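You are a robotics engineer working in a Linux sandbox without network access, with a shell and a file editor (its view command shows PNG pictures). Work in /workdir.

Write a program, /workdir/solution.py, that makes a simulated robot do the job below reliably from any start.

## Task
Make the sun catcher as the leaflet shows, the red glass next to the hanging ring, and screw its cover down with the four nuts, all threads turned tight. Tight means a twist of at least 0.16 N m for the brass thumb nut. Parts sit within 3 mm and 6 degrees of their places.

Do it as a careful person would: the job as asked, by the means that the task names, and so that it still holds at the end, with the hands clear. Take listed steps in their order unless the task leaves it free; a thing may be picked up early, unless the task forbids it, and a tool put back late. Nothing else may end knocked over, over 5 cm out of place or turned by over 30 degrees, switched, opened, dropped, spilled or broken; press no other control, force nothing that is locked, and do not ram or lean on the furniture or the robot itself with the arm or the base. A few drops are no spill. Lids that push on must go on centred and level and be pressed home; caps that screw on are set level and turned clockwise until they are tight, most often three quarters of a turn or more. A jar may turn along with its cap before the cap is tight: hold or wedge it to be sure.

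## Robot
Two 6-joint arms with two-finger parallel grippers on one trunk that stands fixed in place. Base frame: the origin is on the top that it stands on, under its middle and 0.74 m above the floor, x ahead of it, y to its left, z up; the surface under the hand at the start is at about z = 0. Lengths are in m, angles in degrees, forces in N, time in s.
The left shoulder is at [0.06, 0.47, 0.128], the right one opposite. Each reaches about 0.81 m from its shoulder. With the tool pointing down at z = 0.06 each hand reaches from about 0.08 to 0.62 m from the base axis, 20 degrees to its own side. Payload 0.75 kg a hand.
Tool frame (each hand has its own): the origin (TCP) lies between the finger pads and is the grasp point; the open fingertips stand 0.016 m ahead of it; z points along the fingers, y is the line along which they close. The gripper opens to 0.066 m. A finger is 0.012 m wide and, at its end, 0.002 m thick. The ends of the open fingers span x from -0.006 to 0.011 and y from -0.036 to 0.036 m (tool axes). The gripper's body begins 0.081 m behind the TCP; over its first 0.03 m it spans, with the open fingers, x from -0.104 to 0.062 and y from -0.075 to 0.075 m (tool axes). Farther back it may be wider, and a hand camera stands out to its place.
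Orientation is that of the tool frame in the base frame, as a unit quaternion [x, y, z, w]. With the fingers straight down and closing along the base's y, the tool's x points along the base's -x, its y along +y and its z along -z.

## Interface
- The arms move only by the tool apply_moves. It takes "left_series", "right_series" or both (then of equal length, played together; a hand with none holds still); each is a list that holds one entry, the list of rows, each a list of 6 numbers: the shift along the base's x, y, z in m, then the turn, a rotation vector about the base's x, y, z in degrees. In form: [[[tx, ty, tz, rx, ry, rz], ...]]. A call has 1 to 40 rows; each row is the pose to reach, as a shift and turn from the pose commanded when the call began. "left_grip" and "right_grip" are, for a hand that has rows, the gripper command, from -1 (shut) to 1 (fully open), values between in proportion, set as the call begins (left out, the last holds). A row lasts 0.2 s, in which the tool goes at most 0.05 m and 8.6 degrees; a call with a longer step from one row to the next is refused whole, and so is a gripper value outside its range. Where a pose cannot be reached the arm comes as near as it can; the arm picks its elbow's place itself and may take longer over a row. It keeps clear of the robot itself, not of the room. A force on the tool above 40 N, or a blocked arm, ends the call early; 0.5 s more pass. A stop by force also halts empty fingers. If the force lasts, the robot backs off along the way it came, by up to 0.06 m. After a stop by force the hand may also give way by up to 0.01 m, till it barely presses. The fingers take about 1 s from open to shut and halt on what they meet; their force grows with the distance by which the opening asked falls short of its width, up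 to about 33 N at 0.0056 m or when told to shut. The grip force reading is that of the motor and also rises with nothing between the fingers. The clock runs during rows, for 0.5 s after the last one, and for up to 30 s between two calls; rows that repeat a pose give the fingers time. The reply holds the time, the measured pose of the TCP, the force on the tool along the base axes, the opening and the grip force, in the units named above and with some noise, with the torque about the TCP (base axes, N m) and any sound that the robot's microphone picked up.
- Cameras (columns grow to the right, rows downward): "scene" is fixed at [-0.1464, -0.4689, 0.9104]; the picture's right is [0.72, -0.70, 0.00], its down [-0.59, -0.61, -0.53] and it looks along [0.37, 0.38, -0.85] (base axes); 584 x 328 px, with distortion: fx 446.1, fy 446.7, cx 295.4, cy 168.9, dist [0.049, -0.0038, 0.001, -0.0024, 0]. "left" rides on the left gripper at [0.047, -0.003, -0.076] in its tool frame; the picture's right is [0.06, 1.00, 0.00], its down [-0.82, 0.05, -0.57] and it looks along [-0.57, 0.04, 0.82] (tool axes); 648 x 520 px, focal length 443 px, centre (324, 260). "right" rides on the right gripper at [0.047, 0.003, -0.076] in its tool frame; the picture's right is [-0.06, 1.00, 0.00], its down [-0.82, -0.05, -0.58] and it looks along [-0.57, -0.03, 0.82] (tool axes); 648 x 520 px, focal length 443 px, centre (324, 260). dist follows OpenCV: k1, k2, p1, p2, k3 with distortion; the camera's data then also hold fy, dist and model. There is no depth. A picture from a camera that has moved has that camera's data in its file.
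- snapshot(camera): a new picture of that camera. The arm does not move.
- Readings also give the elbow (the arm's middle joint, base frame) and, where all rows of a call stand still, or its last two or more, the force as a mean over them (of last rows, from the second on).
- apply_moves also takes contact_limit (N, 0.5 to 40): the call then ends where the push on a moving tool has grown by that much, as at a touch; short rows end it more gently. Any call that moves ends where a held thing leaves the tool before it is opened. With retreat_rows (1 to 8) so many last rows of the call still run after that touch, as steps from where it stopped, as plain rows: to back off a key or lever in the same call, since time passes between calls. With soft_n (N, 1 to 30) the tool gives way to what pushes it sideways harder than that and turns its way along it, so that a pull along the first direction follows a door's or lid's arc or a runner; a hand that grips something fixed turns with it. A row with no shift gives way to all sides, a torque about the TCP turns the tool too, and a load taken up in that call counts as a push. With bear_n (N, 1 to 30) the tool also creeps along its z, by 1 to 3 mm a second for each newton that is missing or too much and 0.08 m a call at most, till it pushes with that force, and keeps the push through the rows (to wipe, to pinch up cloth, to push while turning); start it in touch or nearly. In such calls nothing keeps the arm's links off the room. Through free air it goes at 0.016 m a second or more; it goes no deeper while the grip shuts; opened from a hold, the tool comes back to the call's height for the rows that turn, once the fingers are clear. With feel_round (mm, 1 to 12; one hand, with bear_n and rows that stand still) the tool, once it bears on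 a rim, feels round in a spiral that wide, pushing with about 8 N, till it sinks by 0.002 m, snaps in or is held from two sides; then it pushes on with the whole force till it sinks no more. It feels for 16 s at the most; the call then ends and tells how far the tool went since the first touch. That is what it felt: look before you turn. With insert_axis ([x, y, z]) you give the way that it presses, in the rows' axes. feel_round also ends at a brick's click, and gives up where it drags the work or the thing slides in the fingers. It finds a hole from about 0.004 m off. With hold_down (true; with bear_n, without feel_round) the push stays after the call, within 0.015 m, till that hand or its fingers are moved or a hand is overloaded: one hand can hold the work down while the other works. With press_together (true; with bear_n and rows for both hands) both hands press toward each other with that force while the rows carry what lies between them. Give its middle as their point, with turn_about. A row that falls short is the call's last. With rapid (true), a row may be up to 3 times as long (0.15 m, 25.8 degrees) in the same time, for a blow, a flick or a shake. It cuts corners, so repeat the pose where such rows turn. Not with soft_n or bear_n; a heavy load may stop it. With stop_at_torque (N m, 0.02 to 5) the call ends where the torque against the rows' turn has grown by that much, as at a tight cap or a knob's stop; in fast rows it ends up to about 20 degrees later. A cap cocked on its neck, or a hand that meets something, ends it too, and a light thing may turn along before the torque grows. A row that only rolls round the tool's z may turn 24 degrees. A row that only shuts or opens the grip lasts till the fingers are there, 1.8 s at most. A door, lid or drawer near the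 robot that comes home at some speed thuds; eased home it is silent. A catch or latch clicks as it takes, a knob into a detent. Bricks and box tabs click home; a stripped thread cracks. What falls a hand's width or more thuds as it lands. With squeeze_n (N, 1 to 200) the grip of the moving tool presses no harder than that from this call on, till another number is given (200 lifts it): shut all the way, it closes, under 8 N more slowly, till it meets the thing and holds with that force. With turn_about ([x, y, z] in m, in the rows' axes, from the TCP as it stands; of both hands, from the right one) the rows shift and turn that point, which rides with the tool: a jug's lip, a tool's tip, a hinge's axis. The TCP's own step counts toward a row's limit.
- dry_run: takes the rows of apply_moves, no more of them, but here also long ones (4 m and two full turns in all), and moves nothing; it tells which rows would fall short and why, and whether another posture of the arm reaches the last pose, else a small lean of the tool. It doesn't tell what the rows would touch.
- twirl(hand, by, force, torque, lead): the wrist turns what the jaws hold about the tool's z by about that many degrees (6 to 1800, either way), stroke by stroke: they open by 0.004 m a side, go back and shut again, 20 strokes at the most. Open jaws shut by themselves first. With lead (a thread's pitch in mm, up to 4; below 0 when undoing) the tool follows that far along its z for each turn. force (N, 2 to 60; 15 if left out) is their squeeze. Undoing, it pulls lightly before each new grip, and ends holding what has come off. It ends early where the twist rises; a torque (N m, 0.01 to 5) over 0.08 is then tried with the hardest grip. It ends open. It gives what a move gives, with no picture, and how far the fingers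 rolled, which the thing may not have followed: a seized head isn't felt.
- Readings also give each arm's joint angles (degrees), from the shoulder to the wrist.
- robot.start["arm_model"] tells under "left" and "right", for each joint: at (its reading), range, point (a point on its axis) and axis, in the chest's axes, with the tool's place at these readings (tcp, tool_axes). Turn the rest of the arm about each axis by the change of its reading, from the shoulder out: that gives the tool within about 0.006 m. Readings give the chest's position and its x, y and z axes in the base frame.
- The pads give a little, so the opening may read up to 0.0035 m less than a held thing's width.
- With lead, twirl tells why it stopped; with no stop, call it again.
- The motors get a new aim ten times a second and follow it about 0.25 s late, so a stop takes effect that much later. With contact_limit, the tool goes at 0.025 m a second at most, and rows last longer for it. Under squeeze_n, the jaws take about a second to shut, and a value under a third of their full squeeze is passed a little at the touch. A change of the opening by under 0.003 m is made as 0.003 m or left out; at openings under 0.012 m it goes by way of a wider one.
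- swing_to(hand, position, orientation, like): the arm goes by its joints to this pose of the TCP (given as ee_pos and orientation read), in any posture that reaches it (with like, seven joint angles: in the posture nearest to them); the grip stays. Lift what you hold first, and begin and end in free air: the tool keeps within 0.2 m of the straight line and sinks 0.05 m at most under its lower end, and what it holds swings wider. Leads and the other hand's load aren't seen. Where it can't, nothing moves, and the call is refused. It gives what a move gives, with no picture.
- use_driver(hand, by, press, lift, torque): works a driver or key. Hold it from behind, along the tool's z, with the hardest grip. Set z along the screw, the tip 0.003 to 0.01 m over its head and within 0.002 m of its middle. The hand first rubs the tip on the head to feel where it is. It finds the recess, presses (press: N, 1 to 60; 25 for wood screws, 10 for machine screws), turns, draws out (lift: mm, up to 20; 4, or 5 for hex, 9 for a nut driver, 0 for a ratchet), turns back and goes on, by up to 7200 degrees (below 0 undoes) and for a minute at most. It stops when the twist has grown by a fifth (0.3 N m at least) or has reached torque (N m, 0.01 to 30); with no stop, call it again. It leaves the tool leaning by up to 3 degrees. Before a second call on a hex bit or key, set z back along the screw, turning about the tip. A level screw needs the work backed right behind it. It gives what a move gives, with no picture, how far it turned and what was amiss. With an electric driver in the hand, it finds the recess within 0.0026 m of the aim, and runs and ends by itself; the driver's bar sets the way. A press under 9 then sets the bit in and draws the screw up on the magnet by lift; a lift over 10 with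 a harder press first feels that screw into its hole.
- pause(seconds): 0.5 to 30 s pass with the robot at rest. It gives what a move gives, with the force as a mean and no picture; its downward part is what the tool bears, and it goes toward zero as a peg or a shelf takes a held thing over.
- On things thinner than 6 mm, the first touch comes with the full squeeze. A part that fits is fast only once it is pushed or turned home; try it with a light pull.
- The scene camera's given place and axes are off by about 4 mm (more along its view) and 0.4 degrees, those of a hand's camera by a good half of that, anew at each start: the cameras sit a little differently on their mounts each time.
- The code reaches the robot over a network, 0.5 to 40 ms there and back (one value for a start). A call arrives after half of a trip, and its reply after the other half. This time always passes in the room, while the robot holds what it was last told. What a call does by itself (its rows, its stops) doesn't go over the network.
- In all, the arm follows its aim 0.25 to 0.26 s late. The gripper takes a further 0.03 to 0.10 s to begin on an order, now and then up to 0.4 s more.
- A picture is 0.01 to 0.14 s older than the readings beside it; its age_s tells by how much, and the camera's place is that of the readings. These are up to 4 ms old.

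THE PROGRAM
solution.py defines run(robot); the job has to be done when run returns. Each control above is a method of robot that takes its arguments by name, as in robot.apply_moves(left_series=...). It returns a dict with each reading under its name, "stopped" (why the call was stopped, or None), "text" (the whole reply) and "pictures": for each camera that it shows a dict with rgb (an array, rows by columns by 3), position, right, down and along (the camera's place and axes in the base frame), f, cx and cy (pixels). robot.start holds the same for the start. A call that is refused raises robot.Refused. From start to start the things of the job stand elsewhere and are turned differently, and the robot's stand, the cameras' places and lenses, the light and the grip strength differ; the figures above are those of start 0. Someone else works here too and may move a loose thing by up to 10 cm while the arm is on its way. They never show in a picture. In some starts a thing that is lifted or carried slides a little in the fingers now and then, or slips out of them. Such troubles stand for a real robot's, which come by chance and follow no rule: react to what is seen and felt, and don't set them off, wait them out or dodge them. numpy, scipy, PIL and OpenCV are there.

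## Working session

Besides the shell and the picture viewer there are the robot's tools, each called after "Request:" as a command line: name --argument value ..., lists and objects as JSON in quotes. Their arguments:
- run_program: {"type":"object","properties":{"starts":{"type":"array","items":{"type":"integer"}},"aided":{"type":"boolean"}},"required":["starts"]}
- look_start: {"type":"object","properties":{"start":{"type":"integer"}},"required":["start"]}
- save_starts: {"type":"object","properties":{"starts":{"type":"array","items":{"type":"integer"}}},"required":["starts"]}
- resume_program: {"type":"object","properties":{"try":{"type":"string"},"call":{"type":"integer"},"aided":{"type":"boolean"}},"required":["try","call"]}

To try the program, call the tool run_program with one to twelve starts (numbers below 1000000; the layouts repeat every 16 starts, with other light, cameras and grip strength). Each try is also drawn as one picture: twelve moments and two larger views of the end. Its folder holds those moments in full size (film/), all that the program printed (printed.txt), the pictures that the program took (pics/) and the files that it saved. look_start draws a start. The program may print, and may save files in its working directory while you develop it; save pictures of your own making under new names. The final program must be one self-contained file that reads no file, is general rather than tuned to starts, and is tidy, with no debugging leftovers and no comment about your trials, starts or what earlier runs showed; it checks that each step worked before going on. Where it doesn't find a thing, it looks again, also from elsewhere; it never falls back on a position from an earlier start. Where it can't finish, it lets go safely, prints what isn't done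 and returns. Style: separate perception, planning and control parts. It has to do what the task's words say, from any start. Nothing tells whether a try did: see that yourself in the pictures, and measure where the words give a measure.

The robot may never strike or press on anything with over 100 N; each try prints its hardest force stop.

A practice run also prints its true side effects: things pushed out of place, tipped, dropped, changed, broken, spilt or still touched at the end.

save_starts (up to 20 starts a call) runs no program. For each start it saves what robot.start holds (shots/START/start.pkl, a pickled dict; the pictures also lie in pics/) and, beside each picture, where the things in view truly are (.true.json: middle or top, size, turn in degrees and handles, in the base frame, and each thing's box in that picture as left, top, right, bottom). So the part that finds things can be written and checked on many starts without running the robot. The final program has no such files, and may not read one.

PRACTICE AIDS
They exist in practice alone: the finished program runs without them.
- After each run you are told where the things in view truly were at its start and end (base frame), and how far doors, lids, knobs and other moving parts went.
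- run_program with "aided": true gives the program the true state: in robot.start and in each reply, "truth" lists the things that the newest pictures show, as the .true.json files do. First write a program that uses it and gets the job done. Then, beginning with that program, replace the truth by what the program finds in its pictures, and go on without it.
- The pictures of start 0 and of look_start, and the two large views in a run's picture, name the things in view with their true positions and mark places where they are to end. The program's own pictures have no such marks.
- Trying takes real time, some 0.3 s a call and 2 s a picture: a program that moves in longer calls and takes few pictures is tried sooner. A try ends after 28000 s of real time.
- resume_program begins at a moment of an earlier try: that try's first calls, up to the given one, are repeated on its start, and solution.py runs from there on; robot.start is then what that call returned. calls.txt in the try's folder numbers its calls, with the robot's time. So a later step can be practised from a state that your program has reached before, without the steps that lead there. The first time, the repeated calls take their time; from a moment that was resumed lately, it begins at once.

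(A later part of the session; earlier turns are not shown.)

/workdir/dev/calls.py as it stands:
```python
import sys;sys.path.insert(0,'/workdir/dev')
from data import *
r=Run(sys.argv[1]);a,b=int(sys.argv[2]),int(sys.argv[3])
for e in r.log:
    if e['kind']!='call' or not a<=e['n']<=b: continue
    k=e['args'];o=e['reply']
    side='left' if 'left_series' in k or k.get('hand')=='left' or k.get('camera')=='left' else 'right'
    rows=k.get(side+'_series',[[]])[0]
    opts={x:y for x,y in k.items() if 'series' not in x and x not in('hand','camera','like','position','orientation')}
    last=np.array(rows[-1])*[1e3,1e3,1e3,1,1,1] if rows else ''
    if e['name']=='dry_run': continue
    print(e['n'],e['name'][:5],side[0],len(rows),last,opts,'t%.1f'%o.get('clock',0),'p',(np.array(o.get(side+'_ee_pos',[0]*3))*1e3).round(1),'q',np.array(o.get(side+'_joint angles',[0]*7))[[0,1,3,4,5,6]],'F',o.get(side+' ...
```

View /workdir/dev/a.png

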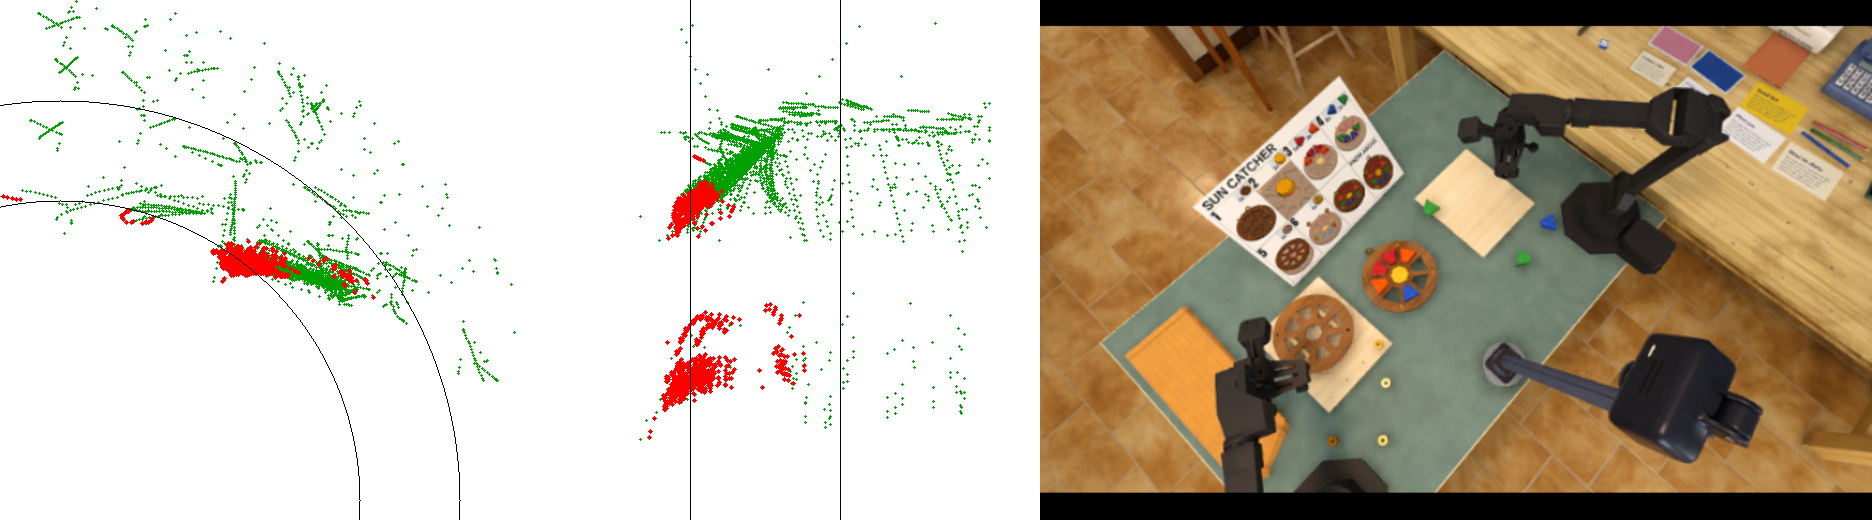

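```bash
cd /workdir; f() { sed -E 's/; the commanded pose is now the measured one//; s/ +/ /g' | cut -c1-150; }; echo == 12; grep -B9 -m1 "cannot reach" runs/021_start12/trace.txt | f;  awk '/seat_glass orange1/{f=1} f' runs/021_start12/trace.txt | head -44 | grep -v "^.*= " | f
```

```text
== 12
 138 151.9 offset R -> <0.2 1.5 13.8|1.9 -0.8 0.2> 
 140 153.0 refit #163 -> <-0.0 0.8 1.6|3.6 -1.0 0.3> s0.81 v0.79 
 140 153.0 offset R -> <0.2 1.4 15.5|4.2 -0.3 0.3> 
 142 154.3 refit #165 -> <-0.0 -0.0 0.1|-0.2 -0.1 -0.0> s0.83 v0.80 
 142 154.3 offset R -> <-0.2 1.9 14.6|0.8 -0.5 0.2> 
 144 155.4 refit #167 -> <-0.1 0.1 0.4|0.1 0.5 -0.1> s0.85 v0.80 
 144 155.4 offset R -> <-0.4 1.8 14.8|0.3 0.1 0.3> 
 146 156.4 refit #169 -> <0.1 0.3 0.2|1.4 -1.3 0.2> s0.87 v0.79 
 146 156.4 offset R -> <-0.4 1.7 15.1|2.0 -1.0 0.3> 
 146 156.4 !! enter the right arm cannot reach [0.37 0.03 0.03]
 214 242.7 seat_glass orange1
 214 242.7 seek orange1
 214 242.7 examine R orange (351 -171 12)
 221 249.4 find_solid #249 #252 -> fit([344 -175 17 y27 t0] s0.96 v1.00 n314) 
 221 249.4 take R orange1 [344 -175 17 y27 t0]
 221 249.4 grasp R -> lean 18 room 56 stretch 405 stops 2 
 224 251.8 refit #255 -> <-0.2 -0.4 -0.6|0.5 0.2 0.1> s0.99 v1.00 
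 226 252.8 settle R -> True [ 0. -0.4 0. ] 
 227 253.9 settle R -> True [ 0. 0.9 -0.6] 
 228 255.9 grip R 0.000 -> 0.0 
 229 257.4 grip R 0.046 -> 46.4 
 229 257.4 !! take the fingers did not close on the part's faces
 229 257.4 !! seat_glass the fingers did not close on the part's faces
 229 257.4 recover 
 230 258.9 seat_glass orange1
 230 258.9 seek orange1
 230 258.9 examine R orange (344 -175 17)
 236 266.5 find_solid #265 #268 -> fit([360 -164 17 y26 t0] s0.87 v1.00 n284) 
 236 266.5 take R orange1 [360 -164 17 y26 t0]
 236 266.5 grasp R -> lean 18 room 57 stretch 423 stops 2 
 239 270.0 refit #272 -> <-0.6 -0.4 -0.1|-0.8 0.0 -0.1> s0.92 v1.00 
 241 270.9 settle R -> True [-0. 0.3 -0.1] 
 242 272.3 settle R -> True [ 0.8 -1.4 0.2] 
 243 274.2 grip R 0.000 -> 0.0 
 244 275.7 grip R 0.046 -> 46.2 
 244 275.7 !! take the fingers did not close on the part's faces
 244 275.7 !! seat_glass the fingers did not close on the part's faces
 244 275.7 recover 
 245 277.2 seat_glass orange1
 245 277.2 seek orange1
 245 277.2 examine R orange (360 -164 17)
 251 286.0 find_solid #281 #285 -> fit([378 -154 18 y25 t0] s0.91 v1.00 n300) 
 251 286.0 take R orange1 [378 -154 18 y25 t0]
 251 286.0 grasp R -> lean 18 room 57 stretch 443 stops 2 
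 254 289.4 refit #288 -> <-0.3 -0.5 -0.3|-0.7 0.2 -0.2> s0.91 v1.00 
 256 290.4 settle R -> True [-0.3 -1.1 0.5] 
 257 291.5 settle R -> True [ 0.9 -1.1 0.5] 
 258 293.1 grip R 0.000 -> 0.0 
```

```bash
cd /workdir; f() { sed -E 's/; the commanded pose is now the measured one//; s/ +/ /g' | cut -c1-150; }; echo == 16; grep -A16 -m1 "held thing" runs/021_start16/trace.txt | grep -v " = \|!! [se]" | f; grep -B10 -m1 "no bare" runs/021_start16/trace.txt | grep -v "settle" | f; echo == 18;  grep -B12 -A6 -m1 "no longer where" runs/021_start18/trace.txt | grep -v "settle" | f; echo == 14; grep -B16 -m1 "no such part" runs/021_start14/trace.txt | f; grep -A7 -m1 "recover" runs/021_start14/trace.txt | f
```

```text
== 16
 98 106.2 !! take the right arm was stopped: stopped in row 5 (right hand): the held thing left the tool
 98 106.2 recover 
 99 107.3 grip R 0.008 -> 8.2 
 102 111.5 seat_glass amber8
 102 111.5 seek amber8
 102 111.5 examine R amber (281 -314 12)
 108 116.6 find_solid #123 #126 -> fit([279 -317 19 y11 t6] s0.76 v1.00 n262) 
 111 121.8 find_solid #123 #126 #130 -> fit([279 -317 19 y12 t6] s0.67 v1.00 n363) 
 171 194.2 recover 
 171 194.2 seat_glass amber8
 171 194.2 seek amber8
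 171 194.2 examine R amber (280 -317 12)
 179 201.9 find_solid #202 #206 -> fit([280 -316 19 y11 t1] s0.92 v1.00 n316) 
 264 299.6 = R [290 -149 19 y-38 t1] 
 264 299.6 take R orange1 [290 -149 19 y-38 t1]
 264 299.6 grasp R -> lean 9 room 74 stretch 391 stops 2 
 268 309.2 refit #302 -> <0.9 -0.6 -0.1|-0.9 -0.5 -0.2> s0.94 v1.00 
 272 312.7 grip R 0.000 -> 34.7 
 273 314.2 refit #307 -> <0.2 -0.1 -1.5|-0.4 0.7 -0.6> s0.92 v0.81 
 273 314.2 bring R orange1 R
 273 314.2 set_down R (155 25 11)
 273 314.2 !! set_down there is no bare place to put the part down
== 18
 241 259.7 refit #273 -> <0.0 -0.4 -0.4|0.2 -0.2 -0.1> s0.85 v0.84 
 241 259.7 = [-48 20 -0 y158 t0] 
 241 259.7 enter R R [-48 20 -0 y158 t0] 0.009
 243 261.3 refit #275 -> <-0.3 0.8 0.6|0.4 -0.3 0.3> s0.79 v0.84 
 243 261.3 offset R -> <-0.4 -3.1 11.0|-1.0 0.2 0.4> 
 245 262.4 refit #277 -> <0.2 -0.6 -0.3|-0.4 0.2 -0.4> s0.81 v0.86 
 245 262.4 offset R -> <-0.7 -0.1 11.4|0.1 0.3 -0.6> 
 247 263.7 offset R -> <-0.4 0.5 7.8|0.3 -0.1 0.0> 
 248 280.6 press R -> : [0.0002, -0.0049, -0.0012] F[-0. 1. 9.] 
 248 280.6 offset R -> <-0.1 -3.9 7.2|1.8 -0.9 0.5> 
 251 283.4 refit #284 -> <-0.0 2.1 0.7|12.1 -0.0 5.2> s0.71 v0.81 
 251 283.4 track #284 False <0.0 0.0 0.0|0.0 0.0 0.0>
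 251 283.4 !! enter the frame is no longer where it was
 251 283.4 !! seat_glass the frame is no longer where it was
 251 283.4 recover 
 253 285.1 set_down R (285 24 11)
 253 285.1 !! set_down there is no bare place to put the part down
 253 285.1 !! recover there is no bare place to put the part down
 253 285.1 recover 
== 14
 255 283.4 refit #289 -> <-0.0 -0.0 -0.1|-0.1 0.2 -0.1> s0.94 v0.76 
 255 283.4 offset R -> <-0.4 0.6 13.6|0.0 -0.2 -0.2> 
 257 284.9 offset R -> <-0.6 -0.5 5.0|0.2 -0.0 -0.0> 
 257 284.9 offset R -> <-0.6 -0.5 5.0|0.2 -0.0 -0.0> 
 257 284.9 offset R -> <-0.6 -0.5 5.0|0.2 -0.0 -0.0> 
 259 287.2 grip R 0.042 -> 41.8 
 260 288.7 = R 
 260 288.7 confirm blue3 R
 260 288.7 sits #295 blue3 -> True 
 260 288.7 = True 
 260 288.7 DONE blue3 state 261 [252 11 12 y-3 t0]
 260 288.7 seat_glass blue4
 260 288.7 seek blue4
 260 288.7 examine R blue (305 -289 12)
 267 297.1 find_solid #299 #302 -> fit([300 -287 16 y-53 t6] s0.75 v1.00 n246) 
 270 302.3 find_solid #299 #302 #306 -> fit([300 -287 15 y-55 t9] s0.63 v1.00 n332) 
 330 376.4 !! seek no such part is to be seen
 330 376.4 recover 
 330 376.4 seat_glass blue4
 330 376.4 seek blue4
 330 376.4 examine R blue (305 -288 12)
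 338 384.4 find_solid #375 #378 -> fit([300 -287 16 y-53 t1] s0.79 v1.00 n258) 
 341 389.7 find_solid #375 #378 #381 -> fit([300 -287 15 y-54 t5] s0.69 v1.00 n343) 
 341 389.7 = [300 -287 15 y-54 t5] 
 341 389.7 = R [300 -287 15 y-54 t5] 
```

```bash
cd /workdir; python dev/calls.py 021_start16 271 273 | cut -c1-200; python dev/calls.py 021_start18 245 253 | cut -c1-250;  python dev/calls.py 021_start12 145 145 | cut -c1-200; n=$(grep -m1 "cannot reach" runs/021_start6/trace.txt | awk '{print $1}'); python dev/calls.py 021_start6 $((n-1)) $n | cut -c1-200; grep -m2 "cannot reach" runs/021_start6/trace.txt
```

```text
271 apply r 4 [  0.85  -6.37 -15.49  -0.63   0.38  -0.13] {} t311.6 p [ 289.5 -146.1   32.7] q [  60.5   17.3  106.8  -14.    56.5 -167.7] F [0.2, 1.7, 3.6] T [-0.09, 0.08, 0.01] w 0.046 
272 apply r 2 [0. 0. 0. 0. 0. 0.] {'right_grip': -1.0} t312.7 p [ 289.9 -146.5   32.3] q [  60.5   17.4  106.8  -14.1   56.5 -167.4] F [0.0, 0.7, 6.2] T [-0.09, 0.08, 0.03] w 0.0347 
273 apply r 5 [ 1.81  6.33 52.48  1.63 -0.98  0.11] {} t314.2 p [ 290.  -145.7   71.1] q [  60.6   13.8  103.8  -13.3   63.1 -169. ] F [-0.5, -0.2, -6.7] T [0.09, -0.13, -0.03] w 0.0347 
245 apply r 2 [ 0.88  2.34  6.99  1.29 -0.26 -0.42] {} t262.4 p [241.   49.7  40.2] q [69.7 27.  95.2  7.2 25.5  5.7] F [1.7, 4.3, 1.4] T [-0.15, 0.11, -0.05] w 0.0356 
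246 snaps r 0  {} t0.0 p [0. 0. 0.] q [0 0 0 0 0 0] F None T None w None 
247 apply r 3 [  6.26  -3.86 -14.8   -1.04   0.18   0.15] {} t263.7 p [241.1  50.2  36.6] q [69.7 27.3 95.5  7.5 24.6  4.6] F [-2.7, -4.8, 7.5] T [-0.15, -0.01, -0.07] w 0.0356 
248 apply r 3 [0. 0. 0. 0. 0. 0.] {'bear_n': 6, 'feel_round': 4, 'insert_axis': [0, 0, -1]} t280.6 p [241.3  45.1  35.9] q [69.4 26.3 98.3  9.3 21.2  2. ] F [-0.9, 5.8, 8.4] T [-0.11, 0.08, 0.18] w 0.0353 
249 apply r 2 [ 0.  0. 12.  0.  0.  0.] {} t281.5 p [242.7  41.2  35.6] q [68.8 26.  98.4 10.7 22.5  0.3] F [0.4, 7.9, 1.6] T [0.2, -0.06, -0.04] w 0.0353 
250 swing r 0  {} t282.3 p [243.   41.1  35.7] q [68.7 26.  98.3 11.1 22.6 -0.2] F [0.8, 1.8, 0.3] T [-0.18, 0.08, -0.03] w 0.0353 
251 apply r 3 [-4.03 10.9   1.34 -1.35  0.52 -0.51] {} t283.4 p [244.1  45.6  37. ] q [69.2 27.  95.7  7.3 25.5  4.6] F [-3.5, -12.7, 1.3] T [0.09, -0.1, -0.04] w 0.0353 
252 snaps r 0  {} t0.0 p [0. 0. 0.] q [0 0 0 0 0 0] F None T None w None 
253 apply r 5 [ 0.  0. 45.  0.  0.  0.] {} t285.1 p [238.7  49.7  68.2] q [69.9 24.8 92.2  5.8 32.5  6.4] F [1.0, 0.6, -6.2] T [0.12, -0.06, 0.08] w 0.0353 
145 snaps r 0  {} t0.0 p [0. 0. 0.] q [0 0 0 0 0 0] F None T None w None 
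452 apply l 14 [ 141.39 -238.7     2.75   -1.16   -5.82  -53.19] {} t554.7 p [259.2 -96.5  70.7] q [ 70.3  56.3  29.1   0.9  89.2 -11.4] F [-8.4, 17.7, -2.2] T [-0.02, -0.07, 0.16] w 0.0213 
 452  554.7    !! enter the left arm cannot reach [ 0.26 -0.09  0.06]
 452  554.7  !! start_nut the left arm cannot reach [ 0.26 -0.09  0.06]
```

```bash
cd /workdir && wc -l src/*.py dev/*.py
```

```text
    28 src/00_head.py
   169 src/10_geometry.py
   205 src/20_shapes.py
   444 src/30_perception.py
   132 src/35_bench.py
   295 src/40_planning.py
   271 src/50_control.py
   562 src/60_job.py
     9 dev/an1.py
    10 dev/an2.py
    20 dev/an3.py
    18 dev/an4.py
    10 dev/an5.py
    18 dev/an6.py
    22 dev/base0.py
    21 dev/bev0.py
     9 dev/build.py
    22 dev/cal0.py
    29 dev/cal1.py
    16 dev/cal2.py
    10 dev/cal3.py
    12 dev/calls.py
    21 dev/col0.py
    41 dev/data.py
    24 dev/dry0.py
    20 dev/dry1.py
    19 dev/dry2.py
    14 dev/dry3.py
     7 dev/ed.py
    34 dev/fing0.py
    39 dev/fing1.py
    23 dev/fing2.py
   100 dev/geo0.py
    12 dev/grid.py
    44 dev/harness.py
    12 dev/ih0.py
    25 dev/ih1.py
    30 dev/kin0.py
  2118 dev/lib.py
    20 dev/meas0.py
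    23 dev/meas1.py
    21 dev/mont.py
    15 dev/moves.py
    27 dev/nuts.py
    19 dev/plot.py
    53 dev/proto.py
    20 dev/reach0.py
    23 dev/sl0.py
    23 dev/sol0.py
     6 dev/tab0.py
    25 dev/tab1.py
    13 dev/tab2.py
    34 dev/x_data.py
    37 dev/x_ins.py
    51 dev/x_res.py
    93 dev/x_trace.py
  5418 total
```

```bash
cd /workdir && cat src/00_head.py src/10_geometry.py src/20_shapes.py
```

```text
"""Assemble the sun catcher: glass into the frame, cover over the studs, four nuts tight.

The file has five parts: geometry, the shapes of the parts, perception, planning and
control. The job at the end strings them together in the leaflet's order.
"""

import contextlib
import itertools
from dataclasses import dataclass
from functools import cached_property

import cv2
import numpy as np
from scipy.optimize import least_squares
from scipy.spatial.transform import Rotation

MM = 0.001
DEG = np.pi / 180


class Trouble(Exception):
    """A step did not work out."""


class GivingUp(Exception):
    """A step did not work out however often it was tried."""


# ======================================================================
# Geometry
# ======================================================================

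UP = np.array([0.0, 0.0, 1.0])


def unit(v):
    return np.asarray(v, float) / np.linalg.norm(v, axis=-1, keepdims=True)


def rotation(vector):
    return cv2.Rodrigues(np.asarray(vector, float))[0]


def rotation_vector(matrix):
    return Rotation.from_matrix(matrix[:3, :3]).as_rotvec()


def rotation_toward(axis):
    """The least turn that brings the z axis to this direction."""
    axis = unit(axis)
    normal = np.array([-axis[1], axis[0], 0.0])
    return rotation(normal * np.arctan2(np.linalg.norm(normal), axis[2]) / max(np.linalg.norm(normal), 1e-12))


def pose(position=(0.0, 0.0, 0.0), turn=(0.0, 0.0, 0.0)):
    """A 4 x 4 pose from a position and a rotation (matrix or vector)."""
    turn = np.asarray(turn, float)
    result = np.eye(4)
    result[:3, :3] = turn if turn.ndim == 2 else rotation(turn)
    result[:3, 3] = position
    return result


def level_pose(position, yaw):
    return pose(position, (0.0, 0.0, yaw))


def inverse(t):
    return pose(-t[:3, :3].T @ t[:3, 3], t[:3, :3].T)


def apply(t, points):
    return np.asarray(points) @ t[:3, :3].T + t[:3, 3]


def shifted(t, shift):
    return pose(t[:3, 3] + shift, t[:3, :3])


def nudged(t, step):
    """The pose shifted by step[:3] and turned about its own origin by step[3:]."""
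    return pose(t[:3, 3] + step[:3], rotation(step[3:]) @ t[:3, :3])


def difference(target, start):
    """The step for which nudged(start, step) is target."""
    return np.r_[target[:3, 3] - start[:3, 3], rotation_vector(target[:3, :3] @ start[:3, :3].T)]


def yaw_of(t):
    return np.arctan2(t[1, 0] - t[0, 1], t[0, 0] + t[1, 1])


def tilt_of(t):
    return np.arccos(np.clip(t[2, 2], -1.0, 1.0))


def wrap(angle, period=2 * np.pi):
    return (angle + period / 2) % period - period / 2


def heading(angle):
    return np.array([np.cos(angle), np.sin(angle), 0.0])


def flat_distance(a, b):
    return float(np.hypot(a[0] - b[0], a[1] - b[1]))


def circle(radius, count, z=0.0, phase=0.0):
    angles = phase + np.arange(count) * 2 * np.pi / count
    return np.c_[radius * np.cos(angles), radius * np.sin(angles), np.full(count, z)]


def hand_pose(position, yaw, pitch=0.0):
    """Fingers down, the camera looking toward yaw; a pitch above 0 steepens its view."""
    down = np.diag([-1.0, 1.0, -1.0])
    return pose(position, rotation((0, 0, yaw)) @ rotation((0, pitch, 0)) @ down)


class Kinematics:
    """The nominal chain of one arm."""

    JOINTS = [0, 1, 3, 4, 5, 6]
    MARGIN = np.radians([6.0, 4.0, 7.0, 6.0, 4.0, 6.0])

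    def __init__(self, start, side):
        model, chest = start["arm_model"][side], np.array(start["chest position"])
        self.home = np.radians(model["at"])[self.JOINTS]
        self.points = np.array(model["point"])[self.JOINTS] + chest
        self.axes = unit(np.array(model["axis"])[self.JOINTS])
        self.limits = np.radians(model["range"])[self.JOINTS]
        tool_axes = Rotation.from_matrix(np.array(model["tool_axes"]).T).as_matrix()
        self.tool = pose(np.array(model["tcp"]) + chest, tool_axes)
        self.shoulder = self.points[1]
        self.clockwise = -np.sign(self.axes[5, 2])

    def chain(self, q):
        """The tool's pose, and each joint's axis and a point on it."""
        turn, shift = np.eye(3), np.zeros(3)
        axes, points = np.empty((6, 3)), np.empty((6, 3))
        for i, angle in enumerate(q - self.home):
            axes[i], points[i] = turn @ self.axes[i], turn @ self.points[i] + shift
            turn = turn @ rotation(self.axes[i] * angle)
            shift = points[i] - turn @ self.points[i]
        return pose(shift, turn) @ self.tool, axes, points

    def forward(self, q):
        return self.chain(q)[0]

    def jacobian(self, q):
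        tool, axes, points = self.chain(q)
        return tool, np.vstack([np.cross(axes, tool[:3, 3] - points).T, axes.T])

    def levers(self, q):
        """How far out the wrist hangs from the shoulder and from the elbow."""
        _, axes, points = self.chain(q)
        result = np.zeros(6)
        for i in (1, 2):
            result[i] = np.cross(points[4] - points[i], -UP) @ axes[i]
        return result

    def solve(self, target, seed):
        """The joints near seed that give target, or None. Limits are not checked."""
        q = np.array(seed, float)
        for _ in range(60):
            tool, jacobian = self.jacobian(q)
            error = difference(target, tool)
            if np.abs(error).max() < 2e-6:
                return q
            step = np.linalg.solve(jacobian.T @ jacobian + 1e-6 * np.eye(6), jacobian.T @ error)
            q += step * min(1.0, 0.4 / np.abs(step).max())
        return None

    def seed(self, target):
        """A rough elbow-up posture for a downward target."""
        q = self.home.copy()
        now, wanted = self.tool[:3, 3] - self.shoulder, target[:3, 3] - self.shoulder
        swing = wrap(np.arctan2(wanted[1], wanted[0]) - np.arctan2(now[1], now[0]))
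        q[0] += swing * np.sign(self.axes[0, 2])
        roll = wrap(rotation_vector(target[:3, :3] @ self.forward(q)[:3, :3].T)[2])
        q[5] = wrap(q[5] - roll * self.clockwise)
        return q

    def between(self, first, last, share):
        """A posture on the way: round the shoulder and about the wrist by the joints, else in a straight line."""
        middle = first + share * (last - first)
        ends = [self.forward(np.r_[middle[0], q[1:5], middle[5]]) for q in (first, last)]
        q = self.solve(nudged(ends[0], share * difference(ends[1], ends[0])), middle)
        return middle if q is None else q

    def rolled(self, q, wrist):
        """The posture with the wrist at this angle, counted clockwise from above."""
        return np.r_[q[:5], self.clockwise * wrist]

    def allowed(self, q):
        return bool(np.all((q > self.limits[:, 0] + self.MARGIN) & (q < self.limits[:, 1] - self.MARGIN)))
# ======================================================================
# The shapes and colours of the parts
# ======================================================================

FULL_OPENING = 0.066
FINGER_TIP = 16 * MM  # ahead of the TCP
PAD_MIDDLE = 3 * MM  # along the tool's x

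PLATE_RADIUS = 95 * MM
FRAME_TOP = 12 * MM
POCKET_FLOOR = 3 * MM
STUD_CIRCLE, STUD_RADIUS, STUD_TOP = 83 * MM, 3 * MM, 40 * MM
RING_CIRCLE, RING_RADIUS = 105 * MM, 11 * MM
COVER_THICKNESS, COVER_STORED_TOP, COVER_HOLE_RADIUS = 6 * MM, 26 * MM, 3.75 * MM
GLASS_HEIGHT, GLASS_BEVEL, GLASS_BEVEL_HEIGHT = 18 * MM, 1.2 * MM, 1.8 * MM
COVER_TOP = POCKET_FLOOR + GLASS_HEIGHT + COVER_THICKNESS
WEDGE_INNER, WEDGE_OUTER, SUN_APOTHEM = 34 * MM, 69 * MM, 21 * MM
WEDGE_MIDDLE = (WEDGE_INNER + WEDGE_OUTER) / 2
NUT_RADIUS, NUT_HEIGHT, NUT_BORE, NUT_BEVEL, NUT_COLLAR = 11.15 * MM, 13 * MM, 4.4 * MM, 0.5 * MM, 3 * MM
THREAD_PITCH, THREAD_LENGTH = 1 * MM, 6 * MM  # a nut slides down its stud to this far above the cover
LEAFLET_WIDTH, LEAFLET_DEPTH, LEAFLET_HEIGHT = 0.42, 0.193, 0.265
EIGHTH = np.pi / 4


def ramp(x):
    return np.clip(x + 0.5, 0.0, 1.0)


@dataclass(frozen=True)
class Paint:
    """A range of hues (degrees) and of saturations."""

    hues: tuple
    saturations: tuple
    darkest: float = 0.12
    shaded_walls: bool = False

    def likeness(self, hsv):
        middle, half = np.mean(self.hues), np.ptp(self.hues) / 2
        hue = ramp((half - np.abs(wrap(hsv[..., 0] - middle, 360))) / (2 + 0.2 * half))
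        saturation = ramp((hsv[..., 1] - self.saturations[0]) / 0.1) * ramp((self.saturations[1] - hsv[..., 1]) / 0.08)
        return hue * saturation * ramp((hsv[..., 2] - self.darkest) / 0.06)


PAINTS = {
    "red": Paint((-14, 10), (0.5, 1.1)),
    "orange": Paint((11, 25), (0.72, 1.1), 0.3),
    "amber": Paint((34, 54), (0.65, 1.1), 0.3),
    "green": Paint((90, 135), (0.42, 1.1)),
    "blue": Paint((208, 245), (0.45, 1.1)),
    "brass": Paint((29, 56), (0.55, 1.1)),
    "wood": Paint((17, 34), (0.5, 0.92), shaded_walls=True),
}


def octagon(apothem, z=0.0, phase=0.0):
    return circle(apothem / np.cos(EIGHTH / 2), 8, z, phase)


def trapezoid(inner, outer, half_spoke, z=0.0):
    """One eighth of the ring between two radii, along x, less half a spoke on either side."""
    near, far = np.array([inner, outer]) * np.tan(EIGHTH / 2) - half_spoke / np.cos(EIGHTH / 2)
    return np.array([[inner, -near, z], [outer, -far, z], [outer, far, z], [inner, near, z]])


def sides(polygon):
    return np.stack([polygon, np.roll(polygon, -1, axis=0)], axis=1)


def outside_by(polygon, points):
    """Roughly how far points lie outside a convex, anticlockwise polygon, seen from above."""
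    normals = unit(np.cross(np.roll(polygon, -1, axis=0) - polygon, UP))
    return (points @ normals.T - (polygon * normals).sum(axis=1)).max(axis=-1)


class Plate:
    """The top face of a fretted disc. Its x axis runs along a spoke.

    Windows 0 to 7 go round from that spoke and window 8 is in the middle. Glass stands
    out of those that are filled.
    """

    paint = PAINTS["wood"]
    area = np.pi * PLATE_RADIUS ** 2

    def __init__(self, apothem, inner, outer, half_spoke, filled=()):
        window = trapezoid(inner, outer, half_spoke)
        self.windows = [apply(level_pose((0, 0, 0), (k + 0.5) * EIGHTH), window) for k in range(8)] + [octagon(apothem)]
        self.filled = [self.windows[k] for k in filled]
        self.rim = circle(PLATE_RADIUS, 120)
        self.corners = self.rim[::5] - COVER_THICKNESS * UP
        whole = np.concatenate([sides(w[::-1]) for w in self.windows])
        cuts = np.linspace(whole[:, 0], whole[:, 1], 7, axis=1)
        self.all_edges = np.concatenate([sides(self.rim), np.stack([cuts[:, :-1], cuts[:, 1:]], axis=2).reshape(-1, 2, 3)])

    def edges(self, eye):
        """The edges to look for from eye, each with the part on its left."""
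        middles = self.all_edges.mean(axis=1)
        sight = middles + (eye - middles) / max(eye[2], 0.03) * np.array([5 * MM, 9 * MM])[:, None, None]
        clear = np.ones(len(middles), bool)
        for window in self.filled:
            clear &= (outside_by(window, sight) > 0.8 * MM).all(axis=0)
        return self.all_edges[clear]


class Solid:
    """A prism with a bevel round its top, and its origin in its middle.

    rings are its outlines from the foot up to the bevel and on top; hole is that of a bore.
    turns are guesses at its yaw, one of which is near whichever way it lies.
    """

    def __init__(self, paint, rings, turns, hole=np.empty((0, 3))):
        self.paint, self.corners, self.turns = paint, np.concatenate(rings), turns
        self.creases = np.concatenate([sides(ring) for ring in rings[1:]])
        below = np.concatenate(rings[:-1])
        self.facing = unit(np.cross(self.creases[:, 1] - self.creases[:, 0], self.creases[:, 0] - below))
        self.drop = np.linalg.norm(np.cross(unit(self.creases[:, 1] - self.creases[:, 0]), self.creases[:, 0] - below), axis=1)
        self.hole = sides(hole[::-1])
        self.height = np.ptp(self.corners[:, 2])
        moments = cv2.moments((rings[-2][:, :2] / MM).astype(np.float32))
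        self.area = moments["m00"] * MM ** 2
        self.centroid = np.array([moments["m10"], moments["m01"], 0.0]) / moments["m00"] * MM

    def silhouette(self, eye):
        rays = (self.corners - eye) @ rotation_toward(eye)
        hull = cv2.convexHull((rays[:, :2] / -rays[:, 2:] * 1000).astype(np.float32), returnPoints=False)
        return sides(self.corners[hull.ravel()])

    def edges(self, eye):
        """The silhouette, and each crease that has a face wide enough to see below it."""
        if eye[2] < self.height:
            return self.silhouette(eye)
        sight = eye - self.creases[:, 0]
        width = self.drop * (self.facing * sight).sum(axis=1) / (sight ** 2).sum(axis=1)
        return np.concatenate([self.silhouette(eye), self.creases[width > 0.008], self.hole])


def glass(colour, sunk=0.0):
    """The sun or a wedge, less its sunk foot. The x axis runs square to two parallel faces, outward for a wedge."""
    top = GLASS_HEIGHT / 2
    rings = []
    for z, inset in ((sunk - top, 0.0), (top - GLASS_BEVEL_HEIGHT, 0.0), (top, GLASS_BEVEL)):
        if colour == "amber":
            rings.append(octagon(SUN_APOTHEM - inset, z, EIGHTH / 2))
        else:
            rings.append(trapezoid(WEDGE_INNER + inset, WEDGE_OUTER - inset, 6 * MM + inset, z) - [WEDGE_MIDDLE, 0, 0])
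    return Solid(PAINTS[colour], rings, np.radians(np.arange(0, 45 if colour == "amber" else 360, 15)))


def nut():
    top = NUT_HEIGHT / 2
    profile = [(0.6 * NUT_RADIUS, -top), (NUT_RADIUS, NUT_COLLAR - top), (NUT_RADIUS, top - NUT_BEVEL), (NUT_RADIUS - NUT_BEVEL, top)]
    return Solid(PAINTS["brass"], [circle(radius, 32, z) for radius, z in profile], [0.0], circle(NUT_BORE, 16, top))


def frame_with(filled):
    return Plate(21.6 * MM, 33.4 * MM, 69.6 * MM, 5.4 * MM, filled)


FRAME = frame_with(())
COVER = Plate(18.6 * MM, 36.4 * MM, 66.6 * MM, 8.4 * MM)
COLOURS = ("amber", "red", "orange", "green", "blue")
SOLIDS = {colour: glass(colour) for colour in COLOURS} | {"brass": nut()}
SEATED = {colour: glass(colour, FRAME_TOP - POCKET_FLOOR) for colour in COLOURS} | {"brass": nut()}


def finger_corners(opening, side):
    """Corners of one finger's hull in the tool frame; side is 1 or -1."""
    corners = np.array([[9, 0, 16], [9, 2, 16], [-2, 0, 16], [-2, 2, 16],
                        [20, 6, -40], [20, 27, -40], [-22.5, 6, -40], [-22.5, 27, -40]]) * MM
    return (corners + [0, opening / 2, 0]) * [1, side, 1]


@dataclass(frozen=True)
class Slot:
    """Where a part belongs on the frame: the number of its window, or of its stud."""

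    kind: str
    number: int = 0

    def __str__(self):
        return {"amber": "the sun", "cover": "the cover", "brass": f"the nut on stud {self.number + 1}"}.get(
            self.kind, f"the {self.kind} glass in pocket {self.number + 1}")

    @property
    def places(self):
        """The part's right poses in the axes of the frame's top, whose x points to the ring."""
        glass_top = POCKET_FLOOR + GLASS_HEIGHT - FRAME_TOP
        if self.kind == "cover":
            return [level_pose((glass_top + COVER_THICKNESS) * UP, 2 * k * EIGHTH) for k in range(4)]
        if self.kind == "brass":
            stud = heading((2 * self.number + 1) * EIGHTH) * STUD_CIRCLE
            return [level_pose(stud + (glass_top + COVER_THICKNESS + NUT_HEIGHT / 2) * UP, k * 15 * DEG) for k in range(24)]
        middle = (glass_top - GLASS_HEIGHT / 2) * UP
        if self.kind == "amber":
            return [level_pose(middle, (k + 0.5) * EIGHTH) for k in range(8)]
        angle = (self.number + 0.5) * EIGHTH
        return [level_pose(middle + heading(angle) * WEDGE_MIDDLE, angle)]


GLASS_SLOTS = [Slot("amber", 8), Slot("red", 0), Slot("red", 7), Slot("orange", 1), Slot("orange", 6),
               Slot("blue", 3), Slot("blue", 4), Slot("green", 2), Slot("green", 5)]
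COVER_SLOT = Slot("cover")
NUT_SLOTS = [Slot("brass", k) for k in (0, 2, 1, 3)]
```

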